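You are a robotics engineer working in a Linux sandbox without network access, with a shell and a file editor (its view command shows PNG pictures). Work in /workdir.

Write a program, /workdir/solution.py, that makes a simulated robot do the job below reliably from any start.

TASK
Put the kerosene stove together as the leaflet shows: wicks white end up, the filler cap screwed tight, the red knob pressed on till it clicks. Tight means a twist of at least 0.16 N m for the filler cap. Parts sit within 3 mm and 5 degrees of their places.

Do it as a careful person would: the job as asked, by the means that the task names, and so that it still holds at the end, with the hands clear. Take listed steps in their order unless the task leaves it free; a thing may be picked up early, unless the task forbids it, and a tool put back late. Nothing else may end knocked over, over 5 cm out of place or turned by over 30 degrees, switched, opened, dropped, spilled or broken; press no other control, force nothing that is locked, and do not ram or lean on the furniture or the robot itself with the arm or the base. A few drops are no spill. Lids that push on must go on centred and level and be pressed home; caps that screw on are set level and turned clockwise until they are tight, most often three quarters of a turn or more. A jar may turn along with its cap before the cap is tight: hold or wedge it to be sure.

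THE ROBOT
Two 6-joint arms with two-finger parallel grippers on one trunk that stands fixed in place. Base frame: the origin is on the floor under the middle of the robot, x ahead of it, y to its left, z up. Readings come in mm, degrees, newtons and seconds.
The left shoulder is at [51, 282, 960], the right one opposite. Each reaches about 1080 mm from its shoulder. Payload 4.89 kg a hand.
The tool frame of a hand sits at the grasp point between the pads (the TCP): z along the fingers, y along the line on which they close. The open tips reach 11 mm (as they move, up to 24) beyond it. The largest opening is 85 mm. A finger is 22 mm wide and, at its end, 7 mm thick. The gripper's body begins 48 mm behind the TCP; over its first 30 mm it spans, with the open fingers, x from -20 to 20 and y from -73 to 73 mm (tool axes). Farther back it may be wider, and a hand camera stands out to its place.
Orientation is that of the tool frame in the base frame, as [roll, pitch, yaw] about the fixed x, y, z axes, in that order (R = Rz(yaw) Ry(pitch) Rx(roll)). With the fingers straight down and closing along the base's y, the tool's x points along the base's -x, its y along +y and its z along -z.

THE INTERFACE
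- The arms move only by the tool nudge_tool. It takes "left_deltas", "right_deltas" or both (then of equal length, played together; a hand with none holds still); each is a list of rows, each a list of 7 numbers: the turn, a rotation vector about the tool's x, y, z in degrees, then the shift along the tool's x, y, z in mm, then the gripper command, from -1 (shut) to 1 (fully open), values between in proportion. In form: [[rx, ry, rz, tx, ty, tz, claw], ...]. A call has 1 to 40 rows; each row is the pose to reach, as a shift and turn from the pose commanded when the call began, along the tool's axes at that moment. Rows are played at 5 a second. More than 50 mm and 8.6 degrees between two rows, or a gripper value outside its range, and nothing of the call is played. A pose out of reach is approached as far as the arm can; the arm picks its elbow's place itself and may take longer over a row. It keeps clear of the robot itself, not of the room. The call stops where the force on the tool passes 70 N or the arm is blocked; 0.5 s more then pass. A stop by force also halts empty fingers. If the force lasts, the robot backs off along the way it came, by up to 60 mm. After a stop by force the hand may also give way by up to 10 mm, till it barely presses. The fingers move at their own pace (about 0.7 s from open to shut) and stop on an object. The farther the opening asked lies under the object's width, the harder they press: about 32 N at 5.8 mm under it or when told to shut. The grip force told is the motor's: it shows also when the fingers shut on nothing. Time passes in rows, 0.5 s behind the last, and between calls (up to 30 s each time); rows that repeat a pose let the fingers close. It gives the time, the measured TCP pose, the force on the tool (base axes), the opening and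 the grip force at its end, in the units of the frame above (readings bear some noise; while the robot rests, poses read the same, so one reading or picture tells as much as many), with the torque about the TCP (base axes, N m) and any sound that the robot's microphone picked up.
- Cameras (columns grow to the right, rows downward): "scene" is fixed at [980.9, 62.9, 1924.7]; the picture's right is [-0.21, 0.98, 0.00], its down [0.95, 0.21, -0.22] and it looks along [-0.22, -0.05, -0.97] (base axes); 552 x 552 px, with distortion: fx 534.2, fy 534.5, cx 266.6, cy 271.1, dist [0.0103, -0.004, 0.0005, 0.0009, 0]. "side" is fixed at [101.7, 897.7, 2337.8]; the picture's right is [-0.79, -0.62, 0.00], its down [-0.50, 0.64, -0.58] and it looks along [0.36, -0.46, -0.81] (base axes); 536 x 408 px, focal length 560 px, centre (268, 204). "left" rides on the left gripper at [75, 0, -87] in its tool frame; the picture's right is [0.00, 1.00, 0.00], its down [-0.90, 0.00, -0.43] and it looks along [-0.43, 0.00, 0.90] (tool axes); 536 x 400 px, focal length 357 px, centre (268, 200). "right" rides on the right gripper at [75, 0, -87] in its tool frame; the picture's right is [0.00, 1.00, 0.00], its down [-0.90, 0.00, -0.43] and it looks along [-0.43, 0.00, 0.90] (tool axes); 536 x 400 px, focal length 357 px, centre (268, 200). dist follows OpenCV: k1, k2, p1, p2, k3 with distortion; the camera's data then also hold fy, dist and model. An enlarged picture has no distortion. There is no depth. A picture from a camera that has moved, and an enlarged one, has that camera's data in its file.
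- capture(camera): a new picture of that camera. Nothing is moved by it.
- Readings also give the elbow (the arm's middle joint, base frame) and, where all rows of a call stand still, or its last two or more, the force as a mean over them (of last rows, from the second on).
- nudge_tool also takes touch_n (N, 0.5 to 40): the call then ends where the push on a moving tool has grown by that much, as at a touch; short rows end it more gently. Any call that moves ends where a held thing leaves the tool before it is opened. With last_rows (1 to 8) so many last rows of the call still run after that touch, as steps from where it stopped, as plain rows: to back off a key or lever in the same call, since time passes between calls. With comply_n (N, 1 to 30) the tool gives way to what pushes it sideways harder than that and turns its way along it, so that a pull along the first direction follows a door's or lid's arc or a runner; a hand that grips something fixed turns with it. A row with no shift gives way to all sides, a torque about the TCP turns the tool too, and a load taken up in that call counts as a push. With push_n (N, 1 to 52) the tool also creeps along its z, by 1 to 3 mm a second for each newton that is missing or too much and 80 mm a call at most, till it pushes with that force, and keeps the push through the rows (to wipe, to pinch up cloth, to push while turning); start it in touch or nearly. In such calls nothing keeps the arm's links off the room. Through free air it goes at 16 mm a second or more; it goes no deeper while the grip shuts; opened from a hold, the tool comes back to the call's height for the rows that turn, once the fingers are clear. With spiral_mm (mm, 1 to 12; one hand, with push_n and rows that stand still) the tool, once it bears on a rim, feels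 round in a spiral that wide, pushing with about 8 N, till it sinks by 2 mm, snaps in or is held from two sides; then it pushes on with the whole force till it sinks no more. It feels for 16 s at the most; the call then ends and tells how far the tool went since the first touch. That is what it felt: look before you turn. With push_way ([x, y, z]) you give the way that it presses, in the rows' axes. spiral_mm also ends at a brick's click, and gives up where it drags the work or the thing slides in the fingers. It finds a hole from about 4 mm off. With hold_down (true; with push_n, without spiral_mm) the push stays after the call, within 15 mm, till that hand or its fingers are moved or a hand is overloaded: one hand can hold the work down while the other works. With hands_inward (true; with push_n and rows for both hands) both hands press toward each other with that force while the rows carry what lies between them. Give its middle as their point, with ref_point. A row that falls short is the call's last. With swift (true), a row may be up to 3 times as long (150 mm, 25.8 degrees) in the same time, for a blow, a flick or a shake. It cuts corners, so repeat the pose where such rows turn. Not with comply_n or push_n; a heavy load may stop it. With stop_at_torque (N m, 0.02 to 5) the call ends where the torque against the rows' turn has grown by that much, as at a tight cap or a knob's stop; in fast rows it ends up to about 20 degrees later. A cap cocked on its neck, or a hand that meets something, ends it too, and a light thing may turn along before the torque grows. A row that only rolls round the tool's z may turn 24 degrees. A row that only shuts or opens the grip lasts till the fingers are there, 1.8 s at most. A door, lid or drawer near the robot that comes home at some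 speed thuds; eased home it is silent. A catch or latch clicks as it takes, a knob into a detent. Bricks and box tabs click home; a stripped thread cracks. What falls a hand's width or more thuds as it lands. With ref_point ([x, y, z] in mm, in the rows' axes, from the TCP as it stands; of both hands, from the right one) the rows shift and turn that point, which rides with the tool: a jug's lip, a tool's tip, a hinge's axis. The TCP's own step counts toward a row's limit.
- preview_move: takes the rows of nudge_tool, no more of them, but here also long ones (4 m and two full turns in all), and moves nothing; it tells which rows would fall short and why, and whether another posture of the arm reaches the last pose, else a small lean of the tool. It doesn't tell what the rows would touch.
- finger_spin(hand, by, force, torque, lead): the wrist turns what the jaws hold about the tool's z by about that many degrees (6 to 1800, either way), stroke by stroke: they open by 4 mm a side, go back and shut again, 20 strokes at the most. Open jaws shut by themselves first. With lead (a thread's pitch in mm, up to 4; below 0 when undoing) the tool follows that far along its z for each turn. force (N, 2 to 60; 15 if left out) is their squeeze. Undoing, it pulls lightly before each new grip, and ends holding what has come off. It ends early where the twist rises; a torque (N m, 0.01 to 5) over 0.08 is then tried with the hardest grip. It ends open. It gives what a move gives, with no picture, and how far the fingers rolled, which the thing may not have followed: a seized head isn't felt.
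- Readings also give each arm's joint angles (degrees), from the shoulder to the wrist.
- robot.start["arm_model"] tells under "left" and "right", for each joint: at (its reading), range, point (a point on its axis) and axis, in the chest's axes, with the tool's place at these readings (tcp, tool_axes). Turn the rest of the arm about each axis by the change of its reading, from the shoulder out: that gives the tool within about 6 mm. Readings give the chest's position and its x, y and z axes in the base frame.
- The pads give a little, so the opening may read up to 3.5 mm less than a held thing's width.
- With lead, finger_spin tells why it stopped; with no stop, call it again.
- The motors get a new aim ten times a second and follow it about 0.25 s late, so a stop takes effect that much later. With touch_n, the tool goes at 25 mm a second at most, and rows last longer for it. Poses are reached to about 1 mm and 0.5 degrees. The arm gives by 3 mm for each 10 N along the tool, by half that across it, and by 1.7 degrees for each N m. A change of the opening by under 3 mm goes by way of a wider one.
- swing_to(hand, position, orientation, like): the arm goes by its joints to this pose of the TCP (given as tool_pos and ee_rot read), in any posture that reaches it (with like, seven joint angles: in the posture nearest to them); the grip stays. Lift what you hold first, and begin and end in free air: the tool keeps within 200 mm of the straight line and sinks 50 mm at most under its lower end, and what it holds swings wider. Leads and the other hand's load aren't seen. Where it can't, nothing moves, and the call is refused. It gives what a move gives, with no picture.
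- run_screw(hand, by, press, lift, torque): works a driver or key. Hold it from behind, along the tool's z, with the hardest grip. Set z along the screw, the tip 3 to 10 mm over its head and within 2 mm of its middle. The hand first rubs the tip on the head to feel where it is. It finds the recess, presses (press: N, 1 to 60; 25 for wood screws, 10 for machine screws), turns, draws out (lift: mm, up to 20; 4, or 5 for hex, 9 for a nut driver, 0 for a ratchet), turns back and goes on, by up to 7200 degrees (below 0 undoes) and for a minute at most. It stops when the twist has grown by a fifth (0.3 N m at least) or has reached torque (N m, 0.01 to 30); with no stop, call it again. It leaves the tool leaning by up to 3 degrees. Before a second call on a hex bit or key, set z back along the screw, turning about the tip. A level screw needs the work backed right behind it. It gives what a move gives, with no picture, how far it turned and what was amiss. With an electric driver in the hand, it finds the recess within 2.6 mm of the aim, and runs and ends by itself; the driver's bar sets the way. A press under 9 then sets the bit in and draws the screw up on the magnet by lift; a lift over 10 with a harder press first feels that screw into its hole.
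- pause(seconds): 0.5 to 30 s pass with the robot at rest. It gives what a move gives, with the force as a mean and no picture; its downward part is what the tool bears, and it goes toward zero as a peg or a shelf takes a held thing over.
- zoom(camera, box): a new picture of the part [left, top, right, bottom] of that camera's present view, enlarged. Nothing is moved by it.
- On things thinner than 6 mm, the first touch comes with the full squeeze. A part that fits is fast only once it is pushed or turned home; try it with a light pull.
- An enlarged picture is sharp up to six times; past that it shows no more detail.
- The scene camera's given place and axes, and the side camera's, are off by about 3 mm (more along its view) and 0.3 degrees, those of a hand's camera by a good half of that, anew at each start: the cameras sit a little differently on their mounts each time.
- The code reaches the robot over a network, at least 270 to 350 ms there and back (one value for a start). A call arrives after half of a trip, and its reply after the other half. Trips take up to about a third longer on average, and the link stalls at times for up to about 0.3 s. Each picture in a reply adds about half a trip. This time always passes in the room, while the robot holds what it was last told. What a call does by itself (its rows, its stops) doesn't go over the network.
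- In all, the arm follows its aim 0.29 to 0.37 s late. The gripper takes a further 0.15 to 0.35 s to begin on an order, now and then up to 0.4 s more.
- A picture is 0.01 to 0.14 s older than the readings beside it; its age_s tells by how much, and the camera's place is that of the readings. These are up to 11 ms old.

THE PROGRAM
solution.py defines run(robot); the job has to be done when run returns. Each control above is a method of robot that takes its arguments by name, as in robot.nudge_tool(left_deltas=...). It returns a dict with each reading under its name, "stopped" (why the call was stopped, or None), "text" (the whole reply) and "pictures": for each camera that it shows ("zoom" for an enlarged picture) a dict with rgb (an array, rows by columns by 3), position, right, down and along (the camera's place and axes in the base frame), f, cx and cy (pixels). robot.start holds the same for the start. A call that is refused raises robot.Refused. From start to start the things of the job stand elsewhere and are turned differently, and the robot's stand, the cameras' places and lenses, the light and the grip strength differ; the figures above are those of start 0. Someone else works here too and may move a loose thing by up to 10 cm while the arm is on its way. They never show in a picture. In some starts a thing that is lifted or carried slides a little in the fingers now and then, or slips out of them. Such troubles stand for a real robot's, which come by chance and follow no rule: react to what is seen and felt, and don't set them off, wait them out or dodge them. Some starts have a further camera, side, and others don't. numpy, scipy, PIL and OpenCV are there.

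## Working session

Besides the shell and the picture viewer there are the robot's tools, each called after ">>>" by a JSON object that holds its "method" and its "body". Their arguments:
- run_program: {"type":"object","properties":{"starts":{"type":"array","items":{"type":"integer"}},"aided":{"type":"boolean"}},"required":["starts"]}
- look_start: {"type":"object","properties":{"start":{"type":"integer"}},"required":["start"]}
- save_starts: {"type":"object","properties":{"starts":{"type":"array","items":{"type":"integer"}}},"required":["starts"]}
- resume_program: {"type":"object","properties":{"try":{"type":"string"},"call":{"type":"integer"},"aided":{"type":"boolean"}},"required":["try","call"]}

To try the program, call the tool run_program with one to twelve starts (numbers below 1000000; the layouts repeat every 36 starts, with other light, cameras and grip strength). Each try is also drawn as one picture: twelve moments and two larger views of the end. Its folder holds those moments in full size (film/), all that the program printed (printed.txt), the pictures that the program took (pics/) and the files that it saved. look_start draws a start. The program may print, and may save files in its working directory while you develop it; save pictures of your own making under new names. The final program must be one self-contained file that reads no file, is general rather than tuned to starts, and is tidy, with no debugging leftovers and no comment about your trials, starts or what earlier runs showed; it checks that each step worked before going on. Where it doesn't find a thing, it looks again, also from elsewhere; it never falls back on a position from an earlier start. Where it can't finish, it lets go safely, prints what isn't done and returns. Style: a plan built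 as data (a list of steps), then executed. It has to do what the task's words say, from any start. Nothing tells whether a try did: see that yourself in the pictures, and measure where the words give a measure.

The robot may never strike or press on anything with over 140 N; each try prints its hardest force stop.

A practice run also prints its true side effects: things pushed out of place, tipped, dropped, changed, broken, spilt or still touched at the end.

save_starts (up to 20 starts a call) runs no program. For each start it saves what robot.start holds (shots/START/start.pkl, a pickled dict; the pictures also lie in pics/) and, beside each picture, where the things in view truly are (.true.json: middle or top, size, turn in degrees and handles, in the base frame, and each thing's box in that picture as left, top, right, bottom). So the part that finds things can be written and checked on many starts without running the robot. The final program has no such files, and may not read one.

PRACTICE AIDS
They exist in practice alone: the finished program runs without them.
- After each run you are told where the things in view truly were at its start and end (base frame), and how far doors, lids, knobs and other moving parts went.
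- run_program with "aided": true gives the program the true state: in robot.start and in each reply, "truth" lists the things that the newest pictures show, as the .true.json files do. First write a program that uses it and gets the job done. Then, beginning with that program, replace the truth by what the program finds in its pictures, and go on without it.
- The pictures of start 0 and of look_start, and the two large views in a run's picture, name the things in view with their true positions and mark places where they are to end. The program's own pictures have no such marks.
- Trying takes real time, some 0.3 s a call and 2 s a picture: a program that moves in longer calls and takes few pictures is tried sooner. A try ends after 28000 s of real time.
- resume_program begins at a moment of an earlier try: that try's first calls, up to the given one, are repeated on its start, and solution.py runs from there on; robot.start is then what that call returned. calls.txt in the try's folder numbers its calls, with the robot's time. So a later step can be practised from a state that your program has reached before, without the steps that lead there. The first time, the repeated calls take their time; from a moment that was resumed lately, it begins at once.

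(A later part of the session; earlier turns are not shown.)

```bash
cd /workdir; cat src/p4_bench.py
```

```text
# ------------------------------------------------------------------------- knowing what is where

class Bench:
    """The arms and the things on the table: getting about among them, and seeing where they are."""
    LOOSE = (TANK, SHIELD, RING, WICK_BLOCK, POST_BLOCK, KNOB, CAP, SPREADER, OUTER, INNER)
    STORES = {WICK_BLOCK: (WICK, WICK_STORE), POST_BLOCK: (POST, POST_STORE)}

    def __init__(self, robot):
        self.robot = robot
        self.arms = [Arm(robot, 'left'), Arm(robot, 'right')]
        self.whole_scene = View(robot.start['pictures']['scene'])
        self.edge, self.scene_error, self.doubted = None, np.zeros(3), set()
        self.things = [Thing(kind) for kind in self.LOOSE]
        self.tank = self.things[0]
        for block in self.things[:]:
            kind, places = self.STORES.get(block.kind, (None, []))
            self.things += [Thing(kind, standing(place), block) for place in places]

    def other(self, arm):
        return self.arms[arm is self.arms[0]]

    def nearest_arm(self, point):
        return min(self.arms, key=lambda arm: flat(point - arm.base))

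    def placed(self, but=None):
        """The things whose place is known and that are not in a hand."""
        return [thing for thing in self.things if thing.known
                and not any(each.held or each is but for each in filter(None, (thing, thing.on)))]

    def fitted(self):
        return {thing.kind for thing in self.things if thing.on is self.tank}

    def seat_pose(self, seat):
        return self.tank.pose @ standing(seat.place)

    # -- getting about

    def travel(self, arm, goal, gap=None):
        """Goes up and across until it is over the goal, high over all that stands near the way."""
        other, start, gap = self.other(arm), arm.aim, gap or arm.gap
        count = 2 + int(max(strides(start, goal, 30), abs(heading_of(goal) - heading_of(start)) / 7))
        way = [between(start, goal, share) for share in np.linspace(0, 1, count)]
        hand = line(ORIGIN, -240 * UP, 3)
        room = cdist(np.vstack([pose(hand) for pose in way[count // 2:]])[:, :2], other.pose(hand)[:, :2]).min()
        if not other.load and (room < 175 or arm.side * (goal.p[1] - other.pose.p[1]) < 100):
            self.park(other)
        points = np.vstack(hand_points(round(arm.opening if arm.load else max(gap, arm.gap))))
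        if arm.load:
            points = np.vstack([points, arm.load.place(arm.load.kind.points())])
        clutter = Clutter(self.placed())
        level = max(pose.p[2] + clutter.headroom(pose(points), 120) for pose in way)
        if any(thing.lost for thing in self.things):
            level = max(level, TABLE + 280)
        way = [arm.raised(pose, level) for pose in way]
        if any(clutter.headroom(pose(points), 6) > 11 for pose in way[2:-2]):
            raise Trouble(f'the {arm.name} hand does not reach high enough')
        if way[0].p[2] > start.p[2] + 2:
            arm.go(way[0], step=30, rest=0)
        arm.go(*way[1:], gap=gap, step=32 if arm.load else 48)

    def descend(self, arm, goal):
        """Comes down slowly, ready to stop at a touch."""
        if np.linalg.norm(goal.p - arm.aim.p) > 1:
            arm.go(goal, step=5, touch_n=4)

    def park(self, arm):
        if flat(arm.aim.p - arm.parking().p) > 20:
            self.travel(arm, arm.parking())

    def clear_hands(self):
        for arm in self.arms:
            self.park(arm)

    def watch(self, arm):
        """Takes the idle hand to where its camera sees the stove from the side, clear of the other."""
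        other = self.other(arm)
        busy = np.vstack([other.pose(np.vstack(hand_points(round(other.opening)))), other.wrist_points(other.pose)])
        busy = np.vstack([busy + z * UP for z in (0, -60, -120)])
        for distance in range(450, 800, 50):
            axes = tool_axes(-60 * arm.side, 33)
            goal = Pose(self.tank.pose.p + 150 * UP - axes @ CAMERA_MOUNT([0, 0, distance]), axes)
            if cdist(busy, goal(hand_points(85)[0])).min() > 50:
                break
        if np.linalg.norm(arm.aim.p - goal.p) > 25:
            self.travel(arm, goal, gap=85)
        self.confirm(self.tank, [self.look(arm, self.tank.points())])

    # -- taking pictures

    def look(self, arm, points=None):
        view = arm.look(points)
        view.hide(self.other(arm).bodies())
        return view

    def look_down(self, points, offset=0, tilt=-15):
        """A picture of these points, taken from high up by the nearer hand."""
        middle = points.mean(0)
        arm = self.nearest_arm(middle)
        self.travel(arm, arm.viewpoint(middle, 380, offset, tilt), gap=85)
        return self.look(arm, points)

    def look_from_afar(self, points=None):
        """A picture from the fixed camera, enlarged to these points if any are given."""
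        self.clear_hands()
        box = None if points is None else zoom_box(self.whole_scene.project(points), self.whole_scene.size, 6)
        view = View(photograph(self.robot, 'scene', box))
        view.told = view.told.shifted(-self.scene_error)
        return view

    # -- measuring

    def match(self, thing, views):
        others = [other for other in self.things
                  if other.known and other is not thing and flat(other.pose.p - thing.pose.p) < 400]
        return Match(thing.kind, views, others)

    def measure(self, thing, views, needed=0.45):
        """Notes where exactly a thing is. Tells whether it was seen."""
        match, pose = self.match(thing, views), thing.pose
        if thing.held:
            pose = match.fit_free(pose, thing.on.pose([0, 0, 15]))
        elif thing.on is self.tank:
            pose = match.fit_free(pose, pose.p)
        elif thing.on:
            pose = match.fit_stored(pose)
        elif thing.stands:
            pose = match.best(*(match.fit_standing(on_table(pose), reach) for reach in (1.5, 12)))
        elif len(views) == 1:
            pose = match.fit_across(pose)
        else:
            return self.make_out(thing, pose, views)
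        seen = match.support(pose) > needed
        if seen:
            thing.note(pose, thing.on)
        return seen

    def make_out(self, thing, pose, views):
        """Notes how a thing lies, near that pose and either way round. Tells whether it was seen."""
        kind = thing.kind
        match = Match(kind, views, [other for other in self.placed(but=thing) if flat(other.pose.p - pose.p) < 400])
        fits = [match.right_way_round(pose)]
        while len(fits) < 4 and match.support(fits[-1]) < 0.75:
            fits.append(match.right_way_round(match.roam(fits[-1:])))
        pose = match.best(*fits)
        sunk = pose(kind.points())[:, 2].min() < TABLE - 4
        covered = match.extent(pose) < 0.55 * Match(kind, views).extent(pose)
        if sunk or covered or match.support(pose) < 0.6 or (kind is WICK and match.brass_end(pose) < 0.3):
            return False
        thing.on, thing.place, thing.lost = None, pose, False
        return True

    def confirm(self, thing, views):
        if not self.measure(thing, views):
            thing.lost = not thing.held
            raise Trouble(f'the {thing.kind.name} is not where it was expected')

    def check_neighbours(self, target, view):
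        """Makes sure that nothing near the target has been moved, as far as the picture shows."""
        for thing in self.placed(but=target.on or target):
            if thing.stands and thing not in self.doubted and thing.room(target.pose.p) < 220:
                match = self.match(thing, [view])
                if match.extent(thing.pose) > 30 and match.support(match.fit_standing(thing.pose, 9)) < 0.35:
                    self.doubted.add(thing)
                    raise Trouble(f'the {thing.kind.name} seems to have been moved')

    def calibrate(self, arm):
        """Finds how the hand's camera sits on its mount, from several views of the tank."""
        first, matches, poses = not any(each.calibrated for each in self.arms), [], []
        self.park(self.other(arm))
        for height, *stand in ((100, 300, 0, 0), (100, 215, -50, 0), (100, 195, 0, 25), (100, 215, 50, 0),
                               (150, 450, -60 * arm.side - bearing(self.tank.pose.p - arm.base), 33)):
            self.travel(arm, arm.viewpoint(self.tank.pose.p + height * UP, *stand), gap=85)
            match = self.match(self.tank, [self.look(arm, self.tank.pose(circle(124, 100)))])
            guess, reach = (on_table(poses[0]), 12) if poses else (self.tank.pose, 27)
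            # Until the camera is calibrated, the table may seem higher or lower than it is.
            pose = match.best(*(match.fit_standing(guess.shifted(z * UP), reach) for z in (0, -4, 4, -8, 8)))
            poses.append(match.refine(pose, (3, 3, 3, 0.5, 0.5, 2), pose.p + 100 * UP))
            matches.append(match)
            if match.support(poses[-1]) < 0.5:
                self.tank.lost = True
                raise Trouble('the tank is not where it was expected')
        start, amounts = on_table(poses[0]), np.zeros(9)

        def apply(x):
            arm.mount_error = Pose(3 * x[:3], rotation(0.3 * x[3:6]))
            return moved(start, np.array([*(10 * x[6:8]), 0, 0, 0, 2 * x[8]]), start.p)

        for reach in (1.0, 0.8, 0.6):
            sightings = [seen for match, pose in zip(matches, poses) for seen in match.sightings(pose, reach)]
            amounts = least_squares(lambda x: np.append(Match.misses(apply(x), sightings), 0.7 * x),
                                    amounts, loss='soft_l1' if reach == 1 else 'cauchy', f_scale=0.4).x
            poses = [apply(amounts)] * len(matches)
        if min(match.support(poses[0]) for match in matches) < 0.6:
            arm.mount_error = Pose(ORIGIN)
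            raise Trouble('the views of the tank do not agree')
        arm.calibrated = True
        if first:
            self.scene_error = self.tank.pose.p - poses[0].p
            for thing in self.placed():
                if thing.on is None:
                    thing.place = thing.place.shifted(-self.scene_error)
        self.tank.place = poses[0]

    def calibrate_cameras(self):
        for arm in self.arms:
            if not arm.calibrated:
                self.calibrate(arm)

    # -- finding

    def is_at(self, thing, on, place, look):
        """Tells whether the views that look gives show a thing at that place, and notes it if so."""
        before = thing.on, thing.place
        thing.on, thing.place, thing.lost = on, place, False
        if not self.measure(thing, look(thing.points()), needed=0.55):
            thing.on, thing.place, thing.lost = *before, True
        return not thing.lost

    def survey(self):
        """Checks in the fixed camera all that should stand on the table, and seeks what is missing."""
        def look(points):
            return [self.look_from_afar(np.vstack([points - 15, points + 15]))]

        survey = Survey(self.look_from_afar())
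        self.edge = survey.edge
        loose = [thing for thing in self.things if thing.kind in self.LOOSE and (thing.lost or thing.stands)]
        # A bare tank is found anew: its outline alone does not tell which way it is turned.
        self.tank.lost |= not self.fitted()
        for thing in loose:
            if not thing.lost:
                self.is_at(thing, None, thing.place, look)
        for thing in loose:
            others = [other for other in self.placed() if other.on is None]
            for pose in survey.guesses(thing.kind, others) if thing.lost else ():
                if self.is_at(thing, None, self.as_before(thing, pose), look):
                    break
        for thing in self.things:
            if thing.lost:
                self.seek(thing)

    def as_before(self, thing, pose):
        """A pose found from afar, turned as the thing was before where its looks do not tell."""
        if thing.place is None:
            return pose
        if thing is self.tank and SHIELD in self.fitted():
            return standing(pose.p, thing.place.yaw)
        if thing.kind.symmetry == 180 and abs(wrap(pose.yaw - thing.place.yaw)) > 90:
            return pose @ standing(ORIGIN, 180)
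        return pose

    def close_views(self, points):
        stands = ((0, -15), (-45, 10), (45, 10)) if all(arm.calibrated for arm in self.arms) else ((0, -15),)
        return [self.look_down(np.vstack([points - 25, points + 25]), *stand) for stand in stands]

    def seek(self, thing):
        """Finds a lost thing: where it came from, on its seat, or else however and wherever it lies."""
        def unaware(points):
            thing.lost = True
            views = self.close_views(points)
            thing.lost = False
            return views

        near = thing.pose.p if thing.place else np.array([self.edge + 250, 0, TABLE])
        places = [thing.source] if thing.source else []
        if thing.place and (thing.on or thing.stands):
            places.append((thing.on, thing.place))
        if thing.seat and flat(self.seat_pose(thing.seat).p - near) < 60:
            places.append((self.tank, standing(thing.seat.place)))
        if any(self.is_at(thing, on, place, unaware) for on, place in places):
            return
        tiles = [np.array([x, y, TABLE])
                 for x in np.arange(self.edge + 55, 1200, TILE) for y in np.arange(-600, 601, TILE)]
        tiles.sort(key=lambda tile: flat(tile - near))
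        rounds = [(self.look_from_afar, tiles[:9]), (self.look_down, tiles[:9]), (self.look_from_afar, tiles[9:25]),
                  (self.look_from_afar, tiles[25:]), (self.look_down, tiles[9:25])]
        for look, some in rounds:
            leads = sorted((self.lead(thing, look, tile) for tile in some), key=lambda lead: -lead[0])
            if any(score > 0.3 and self.follow(thing, pose, eye) for score, pose, eye in leads[:3]):
                return
        raise Missing(f'the {thing.kind.name} is not found')

    def lead(self, thing, look, tile):
        """What looks most like a thing in this tile of the table: its score, its pose and the eye."""
        kind, reach = thing.kind, TILE / 2 + thing.kind.size
        view = look(tile + np.vstack([circle(1.3 * reach, z) for z in (0, 90)]))
        match, eye, step = Match(kind, [view]), view.camera.p, np.clip(np.degrees(4 / kind.size), 3, 15)
        alike = [other for other in self.placed() if abs(other.kind.radius - kind.radius) < 2.5]
        best = (0.0, None, eye)
        for place in (tile, tile + 75 * UP):
            motions = lattice(x=(TILE / 2 + 4, 2), y=(TILE / 2 + 4, 2))
            for other in alike:
                motions = motions[~other.covers(eye, eye + 1.5 * (place + motions[:, :3] - eye), 3)]
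            poses = [standing(place, yaw) for yaw in np.arange(0, kind.symmetry or 1, step)]
            if not kind.symmetry:
                poses += [kind.lying(place, heading) for heading in np.arange(0, 180, step)]
            pose = match.search(poses, motions, place, 1.2)
            best = max(best, (match.merit(pose, 1.2), pose, eye), key=lambda lead: lead[0])
        return best

    def follow(self, thing, pose, eye):
        """Tells whether a lead, which may be off along the ray from its eye, is the thing itself."""
        kind, middle = thing.kind, pose(thing.kind.middle)
        ray = (middle - eye) / (middle - eye)[2]
        poses = [pose.shifted(z * ray) for z in np.arange(0, 130, 15.0) + TABLE - pose(kind.points())[:, 2].min()]
        views = self.close_views(np.vstack([each(kind.points()) for each in (poses[0], poses[-1])]))
        pitches = (0, -20, 20, -40, 40, -60, 60) if lies(pose) else (0,)
        poses = [kind.turned(each, rotation(pitch * pose.R[:, 1])) for each in poses for pitch in pitches]
        return self.make_out(thing, Match(kind, views).roam(poses), views)
```

```bash
cd /workdir; cat src/p5_job.py
```

```text
# -------------------------------------------------------------------------------------- the job

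@dataclass(frozen=True, eq=False)
class Seat:
    """Where a part belongs on the tank."""
    kind: Kind
    place: np.ndarray           # of its foot, in the tank's frame
    entry: float                # how much higher its foot meets the seat's edge
    fasten: Callable            # brings it home from there, and tells whether it got there


class Job(Bench):
    TRIES = 12

    def attempt(self, step):
        """Does a step; after each trouble it looks at the table anew and goes on from there."""
        self.doubted.clear()
        for tries in range(self.TRIES):
            try:
                if tries:
                    self.empty_hands()
                    self.survey()
                    self.bring_tank()
                step.action(self, *step.arguments)
                return True
            except (Trouble, Missing, self.robot.Refused) as trouble:
                print(f'{step.title}: {trouble}')
                if isinstance(trouble, Missing):
                    break
        return False

    def empty_hands(self):
        """Puts what is held back where it came from."""
        for arm in self.arms:
            if arm.load is self.tank:
                self.set_down(arm)
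            elif arm.load:
                self.put(arm, *arm.load.source)

    def give_up(self):
        for action in (self.empty_hands, self.empty_hands, self.clear_hands):
            try:
                action()
            except (Trouble, self.robot.Refused) as trouble:
                print(f'letting go: {trouble}')

    # -- taking things up and putting them down

    def plan_grasp(self, thing, goal, tilts, lift, arms=None):
        """The arm, tool pose and tilt that suit both a thing's place and its goal, or None."""
        kind, grip, best = thing.kind, thing.kind.grip, (np.inf, None)
        clutter, at_goal = Clutter(self.placed()), Clutter(self.placed(but=thing))
        for arm in arms or self.arms:
            for tilt, hold in holds(thing, tilts):
                cost, frames = 0.3 * abs(tilt) + 0.02 * flat(thing.pose.p - arm.base), equals(kind, thing.pose)
                if cost > best[0]:
                    break
                if kind is TANK:
                    carry = goal @ thing.pose.inverse()
                    frames = [frame for frame in frames
                              if clutter.best_tool(arm, [carry @ frame], hold, grip.release, thing, lift)[1]]
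                else:
                    above = max(thing.pose.p[2] + lift - goal.p[2], 0)
                    cost += at_goal.best_tool(arm, equals(kind, goal), hold, grip.release, thing, above)[0]
                more, tool = clutter.best_tool(arm, frames, hold, grip.approach, thing, min(lift, 130))
                if cost + more < best[0]:
                    best = cost + more, (arm, tool, tilt)
        return best[1] if best[0] < 130 else None

    def grasp(self, thing, goal, tilts, lift):
        """Looks at a thing from above and from close by, then grips it. Gives the arm that holds it."""
        kind, grip = thing.kind, thing.kind.grip
        if thing.astray:
            self.confirm(thing, self.close_views(thing.points()))
        plan = self.plan_grasp(thing, goal, tilts, lift)
        if plan is None:
            raise Trouble(f'there is no way to grip the {kind.name}')
        arm, tool, tilt = plan
        if not arm.calibrated:
            self.calibrate(arm)
        hover = (max(kind.height - grip.tips, 0) + 22) * way_off(thing.pose, tool)
        self.travel(arm, tool.shifted(hover), gap=grip.approach)
        for _ in range(2):
            low = arm.aim.p[2] < tool.p[2] + hover[2] + 10
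            view = self.look(arm)
            for each in filter(None, (thing.on, thing)) if low else [thing.on or thing]:
                if self.match(each, [view]).extent(each.pose) > 20 or (low and each is thing):
                    self.confirm(each, [view])
            self.check_neighbours(thing, view)
            tool = (self.plan_grasp(thing, goal, [tilt], lift, [arm]) or plan)[1]
            if abs(heading_of(tool) - heading_of(arm.aim)) > 12 or flat(tool.p + hover - arm.aim.p) > 15:
                self.travel(arm, tool.shifted(hover))
            self.descend(arm, tool.shifted(hover))
            if low:
                break
        stopped = arm.move(tool.shifted(hover - 12 * unit(hover)), tool, step=5, touch_n=4)
        if stopped and np.linalg.norm(arm.pose.p - tool.p) > 4:
            arm.go(tool.shifted(hover), step=12)
            raise Trouble(f'the fingers met something above the {kind.name}')
        if kind in RODS and lies(thing.pose) and (stopped or arm.rise(-6, step=1, rest=0, touch_n=2)):
            arm.rise(arm.force[2] / 3)
        seen = arm.pose.inverse() @ thing.pose
        arm.move(gap=0, rest=2)
        if not -2 < arm.opening - grip.width < 3 + 0.05 * abs(tilt):
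            arm.move(gap=grip.approach, rest=2)
            arm.go(tool.shifted(hover), step=12)
            raise Trouble(f'the fingers did not close on the {kind.name}')
        pinch = (tool.inverse() @ thing.pose).p[1]
        arm.load, thing.source = thing, (thing.on, thing.place)
        thing.on, thing.place = arm, Pose(np.array([seen.p[0], pinch, seen.p[2]]), seen.R)
        return arm

    def draw_out(self, arm):
        """Lifts what was just gripped clear of the hole that it may stand in."""
        if arm.rise(32, step=6, rest=0, touch_n=12):
            thing = arm.load
            arm.rise(arm.force[2] * 0.4)
            self.let_go(arm, *thing.source)
            raise Trouble(f'the {thing.kind.name} is stuck')

    def tool_for(self, arm, pose, lift):
        """The best tool pose that has the held part in that pose."""
        thing = arm.load
        tool = Clutter(self.placed()).best_tool(arm, equals(thing.kind, pose), thing.place.inverse(),
                                                thing.kind.grip.release, thing, lift)[1]
        if tool is None:
            raise Trouble(f'the place for the {thing.kind.name} is out of reach')
        return tool

    def height_over(self, arm, pose):
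        return arm.load.pose.p[2] - pose.p[2]

    def lower(self, arm, pose, force=3.0):
        """Down until the held part bears on something. Tells how high over that pose it is then."""
        if not arm.rise(-self.height_over(arm, pose) - 9, step=1.5, rest=0, touch_n=force):
            raise Trouble(f'the {arm.load.kind.name} meets nothing to stand on')
        return self.height_over(arm, pose)

    def enter(self, arm, pose, rest=2.5):
        """Lowers the held part into or onto its fit, feeling round for it if it stands on the rim."""
        if any(self.lower(arm, pose, 4) < rest for _ in range(2)):
            return True
        arm.move(rest=3, push_n=8, spiral_mm=4, push_way=[float(v) for v in arm.aim.R.T @ -UP])
        return self.lower(arm, pose, 4) < 9

    def let_go(self, arm, on, place):
        """Opens the fingers and draws them off the thing, which is now at that place."""
        thing = arm.release()
        thing.on, thing.place, grip = on, place, thing.kind.grip
        arm.move(gap=grip.release, rest=2)
        arm.go(arm.aim.shifted((thing.kind.height - grip.tips + 25) * way_off(thing.pose, arm.aim)), step=12)

    def set_down(self, arm):
        """Sets the held thing on the table under it."""
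        arm.rise(TABLE - arm.load.pose.p[2] - 8, step=3, rest=0, touch_n=3)
        self.let_go(arm, None, on_table(arm.load.pose))

    def put(self, arm, on, place):
        """Carries the held part to a place and leaves it there."""
        thing, pose = arm.load, on.pose @ place if on else place
        above = (30 if on else 12) * UP
        tool = self.tool_for(arm, pose, 10).shifted(above)
        goal = tool @ thing.place
        self.travel(arm, tool)
        self.measure(thing, [self.look(arm, thing.points())], needed=0.7)
        self.descend(arm, goal @ thing.place.inverse())
        if on and thing.kind in RODS:
            self.enter(arm, pose)
        else:
            self.lower(arm, pose)
        self.let_go(arm, on, place)

    def free_places(self, thing):
        """The places for a thing that leave room for the fingers; if it stands, those it can be slid to."""
        radius, start = thing.kind.size, on_table(thing.pose).p
        places = start + lattice(x=(200, 8), y=(200, 8))[:, :3] * (1 if thing.stands else 2)
        free = places[:, 0] > min(self.edge + radius + 8, start[0] - 1 if thing.stands else np.inf)
        free &= np.abs(places[:, 1]) < max(abs(start[1]) + 1, 480 - radius)
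        ways = start + np.linspace(0, 1, 12)[:, None, None] * (places - start)
        for other in self.placed(but=thing):
            if other.on is None and thing.stands:
                now = other.room(start) - 1
                free &= other.room(places) > min(radius + 32, now)
                free &= (other.room(ways) > min(radius + 12, now)).all(0)
            elif other.on is None:
                free &= other.room(places) > radius + 20
        return places[free]

    def rearrange(self, thing):
        """Takes a part that is too far, too crowded or lies too awkwardly for its grip to a better place."""
        kind, places = thing.kind, self.free_places(thing)
        base = self.nearest_arm(thing.pose.p).base
        room = np.min([other.room(places) for other in self.placed(but=thing) if other.on is None], 0)
        cost = (np.maximum(flat(places - base), 880) + 0.3 * flat(places - thing.pose.p)
                - np.minimum(room - kind.size, 70))
        for place in places[np.argsort(cost)[:200:40]]:
            goals = [standing(place, thing.pose.yaw)] if kind not in RODS or thing.stands else []
            if not thing.stands and not kind.symmetry:
                goals += [kind.lying(place, heading) for heading in (150, -150, 120, -120, 90, -90)]
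            for goal in goals:
                lift = 10 if thing.stands else 60
                if self.plan_grasp(thing, goal, ALL_TILTS, lift):
                    arm = self.grasp(thing, goal, ALL_TILTS, lift)
                    arm.go(arm.aim.shifted(10 * UP), step=6, rest=0)
                    self.put(arm, None, goal)
                    return
        raise Trouble(f'there is no way to grip the {kind.name}')

    def bring_tank(self):
        """Moves and turns the tank, if need be, so that both hands reach it well."""
        def strain(places):
            return sum(np.maximum(flat(places - arm.base) - 865, 0) ** 2 for arm in self.arms) ** 0.5

        def neck_reach(pose):
            return min(flat(pose(NECK) - arm.base) for arm in self.arms)

        if not any(arm.calibrated for arm in self.arms):
            self.calibrate(self.nearest_arm(self.tank.pose.p))
        for slides in range(0 if WICK in self.fitted() else 10):
            pose, places = self.tank.pose, self.free_places(self.tank)
            distances = flat(places - pose.p)
            cost = strain(places) + 0.1 * distances
            place = places[cost.argmin()]
            if strain(pose.p) - strain(place) < 20 or strain(pose.p) < 35:
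                place = pose.p
            turn = next((turn for turn in sorted(range(-170, 180, 10), key=abs) if CAP in self.fitted()
                         or neck_reach(standing(place, pose.yaw + turn)) < 880 + 2 * slides), 0)
            if turn == 0 and place is pose.p:
                return
            if turn and flat(place - pose.p) < 30:
                # The fingers can turn it only while it slides.
                place = places[(cost + 10 * np.maximum(50 - distances, 0)).argmin()]
            goals = [standing(place, pose.yaw + np.clip(turn, -most, most)) for most in (40, 20, 0)]
            self.slide_tank(next((goal for goal in goals if self.plan_grasp(self.tank, goal, TANK.grip.tilts, 10)),
                                 goals[-1]))

    def slide_tank(self, goal):
        """Slides the tank to another place, taking some of its weight off the table. It may lag in its turn."""
        arm = self.grasp(self.tank, goal, TANK.grip.tilts, 10)
        end, turn = goal @ self.tank.pose.inverse() @ arm.aim, wrap(goal.yaw - self.tank.pose.yaw)
        arm.go(arm.aim.shifted(5.5 * UP), step=3)
        arm.go(end.shifted(5.5 * UP), step=8, rest=2)
        arm.go(end, step=3)
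        self.let_go(arm, None, goal)
        view = self.look(arm)
        lags = np.arange(min(-turn, 0) - 8, max(-turn, 0) + 9, 8)
        self.tank.place = self.match(self.tank, [view]).fit_standing(goal, 12, lags)
        self.confirm(self.tank, [view])

    # -- fitting a part

    def hover_heights(self, seat):
        """The heights over its seat at which a held part is lined up."""
        if seat.kind in (OUTER, SHIELD):
            inside = self.seat_pose(seat)(np.vstack([circle(r, 0) for r in (1, 25, seat.kind.radius - 5)]))
            return [Clutter(self.placed()).headroom(inside, 2), seat.entry + 9]
        return [seat.entry + 12]

    def pick(self, seat):
        """Takes up a part for this seat. Gives the arm that holds it."""
        kind, goal = seat.kind, self.seat_pose(seat)
        free = [thing for thing in self.things if thing.kind is kind and thing.seat in (None, seat)]
        # One that fell on the tank is in the way; any other is easier to grip when the rest are gone.
        stock = [thing for thing in free if self.tank.room(thing.middle) < 0] or free
        stock.sort(key=lambda thing: (thing.on is None, thing.pose.p[0] + 0.3 * abs(thing.pose.p[1])))
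        level = goal.p[2] + max(self.hover_heights(seat)[0], 50)
        for _ in range(4):
            for thing in stock:
                if self.plan_grasp(thing, goal, kind.grip.tilts, level - thing.pose.p[2]):
                    arm = self.grasp(thing, goal, kind.grip.tilts, level - thing.pose.p[2])
                    for each in free:
                        each.seat = seat if each is thing else None
                    self.draw_out(arm)
                    return arm
            self.rearrange(stock[0])
        raise Trouble(f'there is no way to grip the {kind.name}')

    def both_views(self, arm, thing):
        """Pictures of a part and its seat from the working hand and from the side, agreeing on the tank."""
        seat = thing.seat
        points = np.vstack([thing.points(), self.seat_pose(seat)(circle(32, seat.entry))])
        own, side = (self.match(self.tank, [self.look(each, points)]) for each in (arm, self.other(arm)))
        tank = own.refine(self.tank.pose, (1, 1, 0, 0, 0, 0.2), self.tank.pose.p, (1.5, 0.8))
        if own.support(tank) > 0.5:
            self.tank.place = tank
        elif own.extent(tank) > 60:
            self.confirm(self.tank, own.views + side.views)
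        seen = side.refine(self.tank.pose, (1, 1, 0.5, 0, 0, 0), self.tank.pose.p, (1.5, 0.8))
        if side.support(seen) > 0.5:
            side.views[0].told = side.views[0].told.shifted(self.tank.pose.p - seen.p)
        return own.views + side.views

    def tool_over(self, arm, height):
        """The tool pose near the present one that has the held part upright and that high over its seat."""
        thing = arm.load
        frames, hold = equals(thing.kind, self.seat_pose(thing.seat)), thing.place.inverse()
        if thing.kind.symmetry:
            tool = min((frame @ hold for frame in frames), key=lambda tool: -np.trace(tool.R.T @ arm.pose.R))
        else:
            tool = standing(frames[0].p, thing.pose.yaw) @ hold
        return tool.shifted(height * UP)

    def align(self, arm, height):
        """Brings the held part, as the cameras see it, straight over its seat."""
        thing, seat = arm.load, arm.load.seat

        def askew():
            part, goal = thing.pose, self.seat_pose(seat)
            twist = abs(wrap(4 * (part.yaw - goal.yaw))) / 2 if seat.kind.symmetry else 0
            return max(flat(part.p - goal.p), 0.6 * part.lean, twist)

        for _ in range(4):
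            self.confirm(thing, self.both_views(arm, thing))
            error = askew()
            for _ in range(3):
                if askew() > (0.55 if height < seat.entry + 20 else 1.5):
                    arm.correct(self.tool_over(arm, height))
            if error < 3:
                return
        raise Trouble(f'the {thing.kind.name} does not stay still in the hand')

    def rest_on(self, arm, pose):
        return any(self.lower(arm, pose, force) < 2 for force in (3, 2))

    def click_on(self, arm, pose):
        """Presses the knob down its spindle until it snaps. If no snap is heard, a light pull tells."""
        self.lower(arm, pose)
        for _ in range(12):
            if arm.hears('snap', 'click'):
                return True
            if arm.force[2] > 15:
                break
            arm.rise(-2.5, step=2.5, rest=1)
        for _ in range(24):
            if self.height_over(arm, pose) > 1.5:
                break
            if arm.force[2] < -3.5:
                return True
            arm.rise(1.0, step=1.0, rest=2)
        return False

    def screw_on(self, arm, pose):
        """Sets the cap on its neck and turns it until it is tight. A cap that binds early is undone."""
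        if not self.enter(arm, pose, 9):
            return False
        turned, tight = 0.0, False
        while not tight and turned < 2800:
            rolled, tight = arm.spin(720, torque=0.25)
            turned += rolled if tight else 720
        if tight and turned >= 270:
            return True
        if tight:
            arm.spin(-turned - 120)
        arm.move(gap=0, rest=2)
        return False

    def mount(self, arm):
        """Carries the held part to its seat, brings it home there and lets it go."""
        seat = arm.load.seat
        heights = self.hover_heights(seat)
        self.travel(arm, self.tool_for(arm, self.seat_pose(seat), heights[0]).shifted(heights[0] * UP))
        self.watch(self.other(arm))
        for height in heights:
            self.descend(arm, self.tool_over(arm, height))
            self.align(arm, height)
        for _ in range(4):
            if seat.fasten(self, arm, self.seat_pose(seat)):
                self.let_go(arm, self.tank, standing(seat.place))
                return
            arm.rise(heights[-1] - self.height_over(arm, self.seat_pose(seat)), step=4)
            self.align(arm, heights[-1])
        raise Trouble(f'the {seat.kind.name} does not go onto its seat')

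    def sits(self, arm, thing):
        """Whether a part is seen to sit in its place."""
        if not self.measure(thing, self.both_views(arm, thing)):
            return False
        off = np.linalg.norm(thing.place(thing.kind.middle) - thing.kind.middle - thing.seat.place)
        return off < 3 and np.radians(thing.pose.lean) * thing.kind.size < 2.5

    def fit(self, seat):
        """Takes a part, sets it on its seat, and checks that it sits there."""
        for thing in self.things:
            if thing.seat is seat and flat(thing.pose.p - self.seat_pose(seat).p) < 5 and thing.pose.lean < 10:
                arm = self.nearest_arm(thing.pose.p)
                thing.note(thing.pose, self.tank)
                self.travel(arm, arm.viewpoint(thing.pose.p, 170 + seat.kind.height, 0, 10), gap=85)
                self.watch(self.other(arm))
                if self.sits(arm, thing):
                    return
        arm = self.pick(seat)
        thing = arm.load
        self.mount(arm)
        if not self.sits(arm, thing):
            raise Trouble(f'the {seat.kind.name} does not sit right')


@dataclass(frozen=True)
class Step:
    title: str
    action: Callable
    arguments: tuple = ()


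def fitting(title, *seat):
    return Step(title, Job.fit, (Seat(*seat),))


PLAN = [
    Step('find the parts', Job.survey),
    Step('bring the tank within reach', Job.bring_tank),
    Step('calibrate the hand cameras', Job.calibrate_cameras),
    fitting('press the red knob on', KNOB, SPINDLE + 81.2 * UP, 12.3, Job.click_on),
    fitting('screw the filler cap on', CAP, NECK + 79.0 * UP, 10.3, Job.screw_on),
    Step('bring the tank within reach', Job.bring_tank),
    *(fitting(f'put wick {k + 1} in', WICK, hole + 85 * UP, 15.3, Job.enter) for k, hole in enumerate(WICK_HOLES)),
    fitting('set the inner chimney on', INNER, 100.3 * UP, 7.7, Job.rest_on),
    fitting('set the flame spreader on', SPREADER, 167.3 * UP, 8.0, Job.rest_on),
    fitting('set the outer chimney on', OUTER, 85.0 * UP, 15.3, Job.rest_on),
    fitting('set the heat shield on', SHIELD, 75.3 * UP, 10.0, Job.rest_on),
    *(fitting(f'put post {k + 1} in', POST, socket + 75.3 * UP, 30.0, Job.enter) for k, socket in enumerate(SOCKETS)),
    fitting('lay the pan support on', RING, 211.0 * UP, 10.0, Job.rest_on),
    Step('take the hands away', Job.clear_hands),
]


def run(robot):
    job = Job(robot)
    for index, step in enumerate(PLAN):
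        if not job.attempt(step):
            job.give_up()
            print('Not done: ' + '; '.join(rest.title for rest in PLAN[index:]))
            return
    print('The stove is put together.')
```

```bash
cd /workdir; ls runs/034_start9 runs/033_start9 runs/033_start0; cat dev/flip.py; cat dev/hook.py; cat dev/lib.py; cat dev/lv.py; cat dev/msg.sh dev/lt.sh
```

```text
runs/033_start0:
calls.txt
film
film.png
log.pkl
log.txt
pics
printed.txt
solution.py

runs/033_start9:
calls.txt
film
film.png
log.pkl
log.txt
pics
printed.txt
solution.py

runs/034_start9:
calls.txt
film
film.png
pics
printed.txt
scene_x.png
side_x.png
solution.py

CTX['dump'] = True
def overturn(job, kind):
    t = next(t for t in job.things if t.kind is kind)
    t.place = kind.reversed(t.place)
    close, confirm = job.close_views, job.confirm
    for _ in range(2):
        def conf(thing, views):
            if thing is t and t.pose.lean > 135:
                t.place = kind.reversed(t.place); confirm(thing, views); t.place = kind.reversed(t.place)
            elif thing is t and len(views) > 1:
                was = t.pose.R[:, 2]; confirm(thing, views); print('ends', 'as believed' if t.pose.R[:, 2] @ was > 0 else 'changed', _f(t.pose))
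                if t.pose.R[:, 2] @ was < 0: t.place = kind.reversed(t.place)
            else: confirm(thing, views)
        job.confirm = conf
        job.rearrange(t)
    job.confirm = confirm
    job.close_views(t.points()); job.look_from_afar(np.vstack([t.points() - 15, t.points() + 15]))
PLAN[3:] = [Step('overturn knob', overturn, (KNOB,)), Step('overturn cap', overturn, (CAP,))]
Job.TRIES = 3


# ===== practice logging (not part of the final program) =====
import pickle, time, traceback, re
np.set_printoptions(suppress=True, precision=1, linewidth=200)
TXT = open('log.txt', 'w'); _print = print
def print(*a):
    _print(*a, file=TXT, flush=True)
    if not str(a[0]).startswith((' ', '==')) and not CTX.get('quiet'): _print(*[str(x)[:130] for x in a], f'#{len(LOG)}')
LOG = []; T0 = time.time(); CTX = {'step': '', 'calls': 0}
def _f(p): return f'[{p.p[0]:.1f} {p.p[1]:.1f} {p.p[2]:.1f} lean {p.lean:.1f} yaw {p.yaw:.1f}]'
def _extra(rep):
    extra = [l[:260] for l in rep['text'].split('\n') if l and not l.startswith(('left_', 'right_', 'time_s', 'chest', 'left joints', 'right joints'))]
    return re.sub(r'stopped in row (\d+) .{0,14} the force on the tool changed by as much as was asked[^|]*', r'TOUCH@\1', ' | '.join(extra))
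class Spy:
    def __init__(self, robot): self.r = robot; self.start = robot.start; self.Refused = robot.Refused
    def __getattr__(self, name):
        def call(**k):
            rep = getattr(self.r, name)(**k); CTX['calls'] += 1; CTX['truth'] = rep.get('truth')
            if name in ('nudge_tool', 'finger_spin'):
                h = k.get('hand') or ('left' if 'left_deltas' in k else 'right'); rows = k.get(h + '_deltas', [])
                g = {x: y for x, y in k.items() if not x.endswith('deltas') and x not in ('push_way', 'hand')}
                print(f"   {CTX['calls']}{h[0]} t{rep['time_s']:.0f} n{len(rows)} {np.array(rep[h + '_tool_pos'])} F{np.array(rep[h + '_force'])} g{rep[h + '_finger_gap']}/{rep[h + '_grip_force']:.0f} {g or ''} {_extra(rep)}")
            return rep
        return call
_vinit = View.__init__
def vinit(self, picture, arm=None):
    _vinit(self, picture, arm); self.id = len(LOG)
    ok, jpg = cv2.imencode('.png', self.rgb)
    LOG.append(dict(truth=CTX.get('truth'), step=CTX['step'], png=jpg, pic={k: v for k, v in picture.items() if k != 'rgb'}, arm=arm and arm.name, fits=[], cam=(self.camera.p, self.camera.R),
                    things=[(t.kind.name, t.pose.p, t.pose.R) for t in (CTX['job'].things if 'job' in CTX else []) if t.known], tool=arm and (arm.pose.p, arm.pose.R, arm.opening)))
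View.__init__ = vinit
_support = Match.support
def support(self, pose):
    s = _support(self, pose); n = 0
    for v in self.views:
        pix = np.vstack([np.zeros((0, 2))] + [t[2] for t in Match(self.kind, [v], self.others).traces(pose)]).astype('f4'); n += len(pix)
        LOG[v.id]['fits'].append(dict(kind=self.kind.name, p=pose.p, R=pose.R, s=s, views=[w.id for w in self.views], hidden=np.packbits(v.hidden), cam=(v.camera.p, v.camera.R), pix=pix))
    line = f'   see {self.kind.name} {[v.id for v in self.views]} {s:.2f}/{n} {_f(pose)}'
    if line != CTX.get('last'): print(line)
    CTX['last'] = line
    return s
Match.support = support
_guesses = Survey.guesses
def guesses(self, kind, others):
    r = _guesses(self, kind, others); print(f'   survey {kind.name}', [p.p[:2].astype(int).tolist() for p in r]); return r
Survey.guesses = guesses
def wrapm(name, after):
    f = getattr(Job, name)
    def g(self, *a, **k):
        r = f(self, *a, **k); after(self, r, *a, **k); return r
    setattr(Job, name, g)
wrapm('calibrate', lambda j, r, arm: print('  CAL', arm.name, arm.bias, arm.mount_error.p, rotation_vector(arm.mount_error.R).round(2).tolist(), _f(j.tank.pose), 'scene', j.scene_error))
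wrapm('grasp', lambda j, r, t, *a, **k: print('  GRASP', t.kind.name, r.name, f'head {heading_of(r.pose):.0f} tilt {180-r.pose.lean:.0f} gap {r.opening} hold', t.place.p))
wrapm('sits', lambda j, r, arm, t: print('  SITS', t.kind.name, r, t.pose.p - j.seat_pose(t.seat).p, f'lean {t.pose.lean:.1f}'))
wrapm('lead', lambda j, r, t, look, tile: print('  LEAD', len(LOG) - 1, tile[:2], f'{r[0]:.2f}', r[1] and _f(r[1])))
def _truth(t):
    c = [x for x in CTX.get('truth') or [] if t.kind.name in x['name']]
    if not c: return ''
    x = min(c, key=lambda x: np.linalg.norm(x['centre'] - t.middle)); return f"err {t.middle - x['centre']} tilt {x['tilt']}"
wrapm('seek', lambda j, r, t: print('found', t.kind.name, 'on', t.on and t.on.kind.name, t.middle.astype(int), f'lean {t.pose.lean:.0f} to {bearing(t.pose.R[:, 2]):.0f}', _truth(t)))
wrapm('put', lambda j, r, arm, on, place: print('put on', on and on.kind.name, _f(place)))
_measure = Job.measure
def measure(self, thing, views, *a, **k):
    arm = thing.held; b = thing.place
    r = _measure(self, thing, views, *a, **k)
    if arm:
        pv = b.inverse()([0, 0, 15]); d = thing.place(pv) - b(pv); w = rotation_vector(thing.place.R @ b.R.T)
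        print('  HELD', thing.kind.name, r, 'slid', d, 'turn', w, 'BIG' * int(np.abs(d).max() > 2.5 or np.abs(w[:2]).max() > 4))
    return r
Job.measure = measure
_attempt = Job.attempt
def attempt(self, step):
    CTX['step'] = step.title; CTX['job'] = self
    if CTX.get('dump'): pickle.dump(LOG, open('log.pkl', 'wb'))
    print(f'== {step.title} ({time.time() - T0:.0f}s real, call {CTX["calls"]})')
    return _attempt(self, step)
Job.attempt = attempt
_run = run
def run(robot):
    try:
        _run(Spy(robot))
    except Exception:
        _print(traceback.format_exc()[-1200:])
    pickle.dump(LOG, open('log.pkl', 'wb'))
    print(f'END {time.time() - T0:.0f}s real')
import pickle, glob, sys
exec(''.join(open(f'/workdir/src/{f}').read() for f in ('p1_parts.py', 'p2_sight.py', 'p3_arm.py', 'p4_bench.py', 'p5_job.py')))
np.set_printoptions(suppress=True, precision=2, linewidth=200)
def load(run): return pickle.load(open('/workdir/runs/%03d_start%s/log.pkl' % (int(run.split('_')[0]), run.split('_')[1]), 'rb'))
def view(L, i, k=-1):
    e = L[i]; v = View({**e['pic'], 'rgb': cv2.imdecode(e['png'], 1)}); v.id = i; v.slack = 0.35 if e['arm'] else 0.8
    if 'cam' in e: v.told = Pose(*e['cam'])
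    if e['fits']:
        f = e['fits'][k]; v.told = Pose(*f['cam']); h, w = v.hidden.shape
        v.hidden = np.unpackbits(f['hidden'])[:h * w].reshape(h, w).copy()
    return v
def pose_of(L, i, k=-1): f = L[i]['fits'][k]; return Pose(f['p'], f['R'])
def draw(match, pose, s=1.5):
    ims = []
    for v in match.views:
        im = cv2.resize(v.rgb, None, fx=s, fy=s, interpolation=cv2.INTER_CUBIC)
        for t in Match(match.kind, [v], match.others).traces(pose):
            for p in t[2]: cv2.circle(im, tuple(int(x) for x in np.round(((p + .5) * s - .5) * 16)), 14, (0, 255, 255), -1, cv2.LINE_AA, 4)
        ims.append(im)
    return ims
def sheet(ims, cols=3, name='/tmp/v.png', scale=1):
    H = max(i.shape[0] for i in ims); W = max(i.shape[1] for i in ims)
    out = np.zeros((-(-len(ims) // cols) * H, min(cols, len(ims)) * W, 3), np.uint8)
    for k, im in enumerate(ims):
        y, x = k // cols * H, k % cols * W; out[y:y + im.shape[0], x:x + im.shape[1]] = im
    cv2.imwrite(name, cv2.resize(out, None, fx=scale, fy=scale, interpolation=cv2.INTER_AREA)[..., ::-1])
def fitshape(make, par, views, pose, floor=-np.inf, reaches=(1.2, 0.8, 0.5, 0.4), free=(1, 1, 0, 0, 0, 0), fixed=()):
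    """make(par) -> outline function with a constant number of points."""
    names = [n for n in par if n not in fixed]; x0 = np.array([par[n] for n in names], float); x = np.r_[np.zeros(6), x0]; free = np.array(free)
    def pts(x, v):
        P = moved(pose, x[:6] * free, pose.p); C = make({**par, **dict(zip(names, x[6:]))})(pose.inverse()(v.camera.p))
        return P(np.vstack(C)), P(np.vstack(C) + .1 * unit(np.vstack([np.gradient(c, axis=0) for c in C])))
    for reach in reaches:
        obs = []
        for v in views:
            a, b = pts(x, v); pix = v.project(a); n = unit(v.project(b) - pix)[:, ::-1] * [1, -1]
            o, g = v.nearest_edges(pix, n, max(1.5, reach * v.scale(pose.p))); g &= v.shows(pix) & (a[:, 2] > floor)
            obs.append((v, pix + o[:, None] * n, n, g))
        res = lambda x: np.concatenate([((v.project(pts(x, v)[0]) - e) * n).sum(1)[g] / v.scale(pose.p) * 3 for v, e, n, g in obs] + [0.3 * (x[6:] - x0), 0.01 * x[:6]])
        x = least_squares(res, x, loss='cauchy', f_scale=reach, max_nfev=30).x
    par = {**par, **dict(zip(names, x[6:].round(2).tolist()))}; P = moved(pose, x[:6] * free, pose.p)
    m = Match(Kind('k', [], make(par)), views, floor)
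    print(par, P.p, f'lean {P.lean:.1f} yaw {P.yaw:.1f} support', [round(Match(m.kind, [v], floor).support(P), 2) for v in views])
    return draw(m, P, 1.2)
# view log pictures: lv.py RUN ids(py expr) [cols] [scale] [raw]
import sys, pickle, glob, cv2, numpy as np
run = sys.argv[1]
d = '/workdir/runs/%03d_start%s' % (int(run.split('_')[0]), run.split('_')[1])
L = pickle.load(open(d + '/log.pkl', 'rb'))
ids = eval(sys.argv[2]); ids = [ids] if isinstance(ids, int) else list(ids)
cols = int(sys.argv[3]) if len(sys.argv) > 3 else 2
sc = float(sys.argv[4]) if len(sys.argv) > 4 else 1.5
raw = len(sys.argv) > 5
ims = []
for i in ids:
    e = L[i]; im = cv2.imdecode(e['png'], 1)[..., ::-1].copy()
    h, w = im.shape[:2]; s = sc * 536 / w
    im = cv2.resize(im, None, fx=s, fy=s, interpolation=cv2.INTER_CUBIC)
    txt = f"{i % len(L)} {e['arm']} "
    last = {}
    for f in e['fits']: last[f['kind']] = f
    for n, f in enumerate(last.values()):
        txt += f"{f['kind'][:6]} {f['s']:.2f} "
        if raw: continue
        col = [(0, 255, 255), (255, 0, 255), (0, 255, 0)][n % 3]
        for p in f['pix']:
            cv2.circle(im, tuple(int(v) for v in np.round(((p + .5) * s - .5) * 16)), 16, col, -1, cv2.LINE_AA, 4)
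    if last and not raw:
        hid = np.unpackbits(f['hidden'])[:h * w].reshape(h, w)
        cs, _ = cv2.findContours(cv2.resize(hid, im.shape[1::-1], interpolation=cv2.INTER_NEAREST), cv2.RETR_LIST, cv2.CHAIN_APPROX_SIMPLE)
        cv2.drawContours(im, cs, -1, (255, 128, 0), 1)
    cv2.putText(im, txt, (4, 14), 0, 0.5, (0, 0, 0), 3); cv2.putText(im, txt, (4, 14), 0, 0.5, (255, 255, 255), 1)
    ims.append(im)
H = max(i.shape[0] for i in ims); W = max(i.shape[1] for i in ims)
rows = -(-len(ims) // cols); out = np.zeros((rows * H, min(cols, len(ims)) * W, 3), np.uint8)
for k, im in enumerate(ims):
    y, x = k // cols * H, k % cols * W; out[y:y + im.shape[0], x:x + im.shape[1]] = im
cv2.imwrite('/tmp/v.png', out); print(out.shape)
#!/bin/bash
# compact messages of a run: msg.sh 22_5
r=$(printf "runs/%03d_start%s" $((10#${1%_*})) ${1#*_})
grep -v "^ " /workdir/$r/log.txt | grep -v "^DROP" | sed -E 's/^(put [wp]|set|lay|screw|press|bring|find|calib|take|check)[^:]*: /! /; s/ \([0-9]+s real, call ([0-9]+)\)/@\1/; s/^== (put|set|lay|screw|press) (the )?/\n=/; s/ slipped out of the fingers/ slip/; s/the //g; s/ on None//; s/ +/ /g' | uniq -c | sed -E 's/^ *1 //; s/^ +//' | tr '\n' '|' | sed 's/||*=/\n=/g' | grep '!\|FAIL\|END' | cut -c1-${2:-520}
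#!/bin/bash
# lt.sh RUN_START from to   (e.g. 18_2)
r=${1%_*}; s=${1#*_}
sed -n "/$2/,/$3/p" /workdir/runs/$(printf %03d $r)_start$s/log.txt | sed -E "s/\{'touch_n': ([0-9.]+)\}/T\1/; s/ +/ /g; s/\[ /[/g" | uniq | cut -c1-${4:-220}
```

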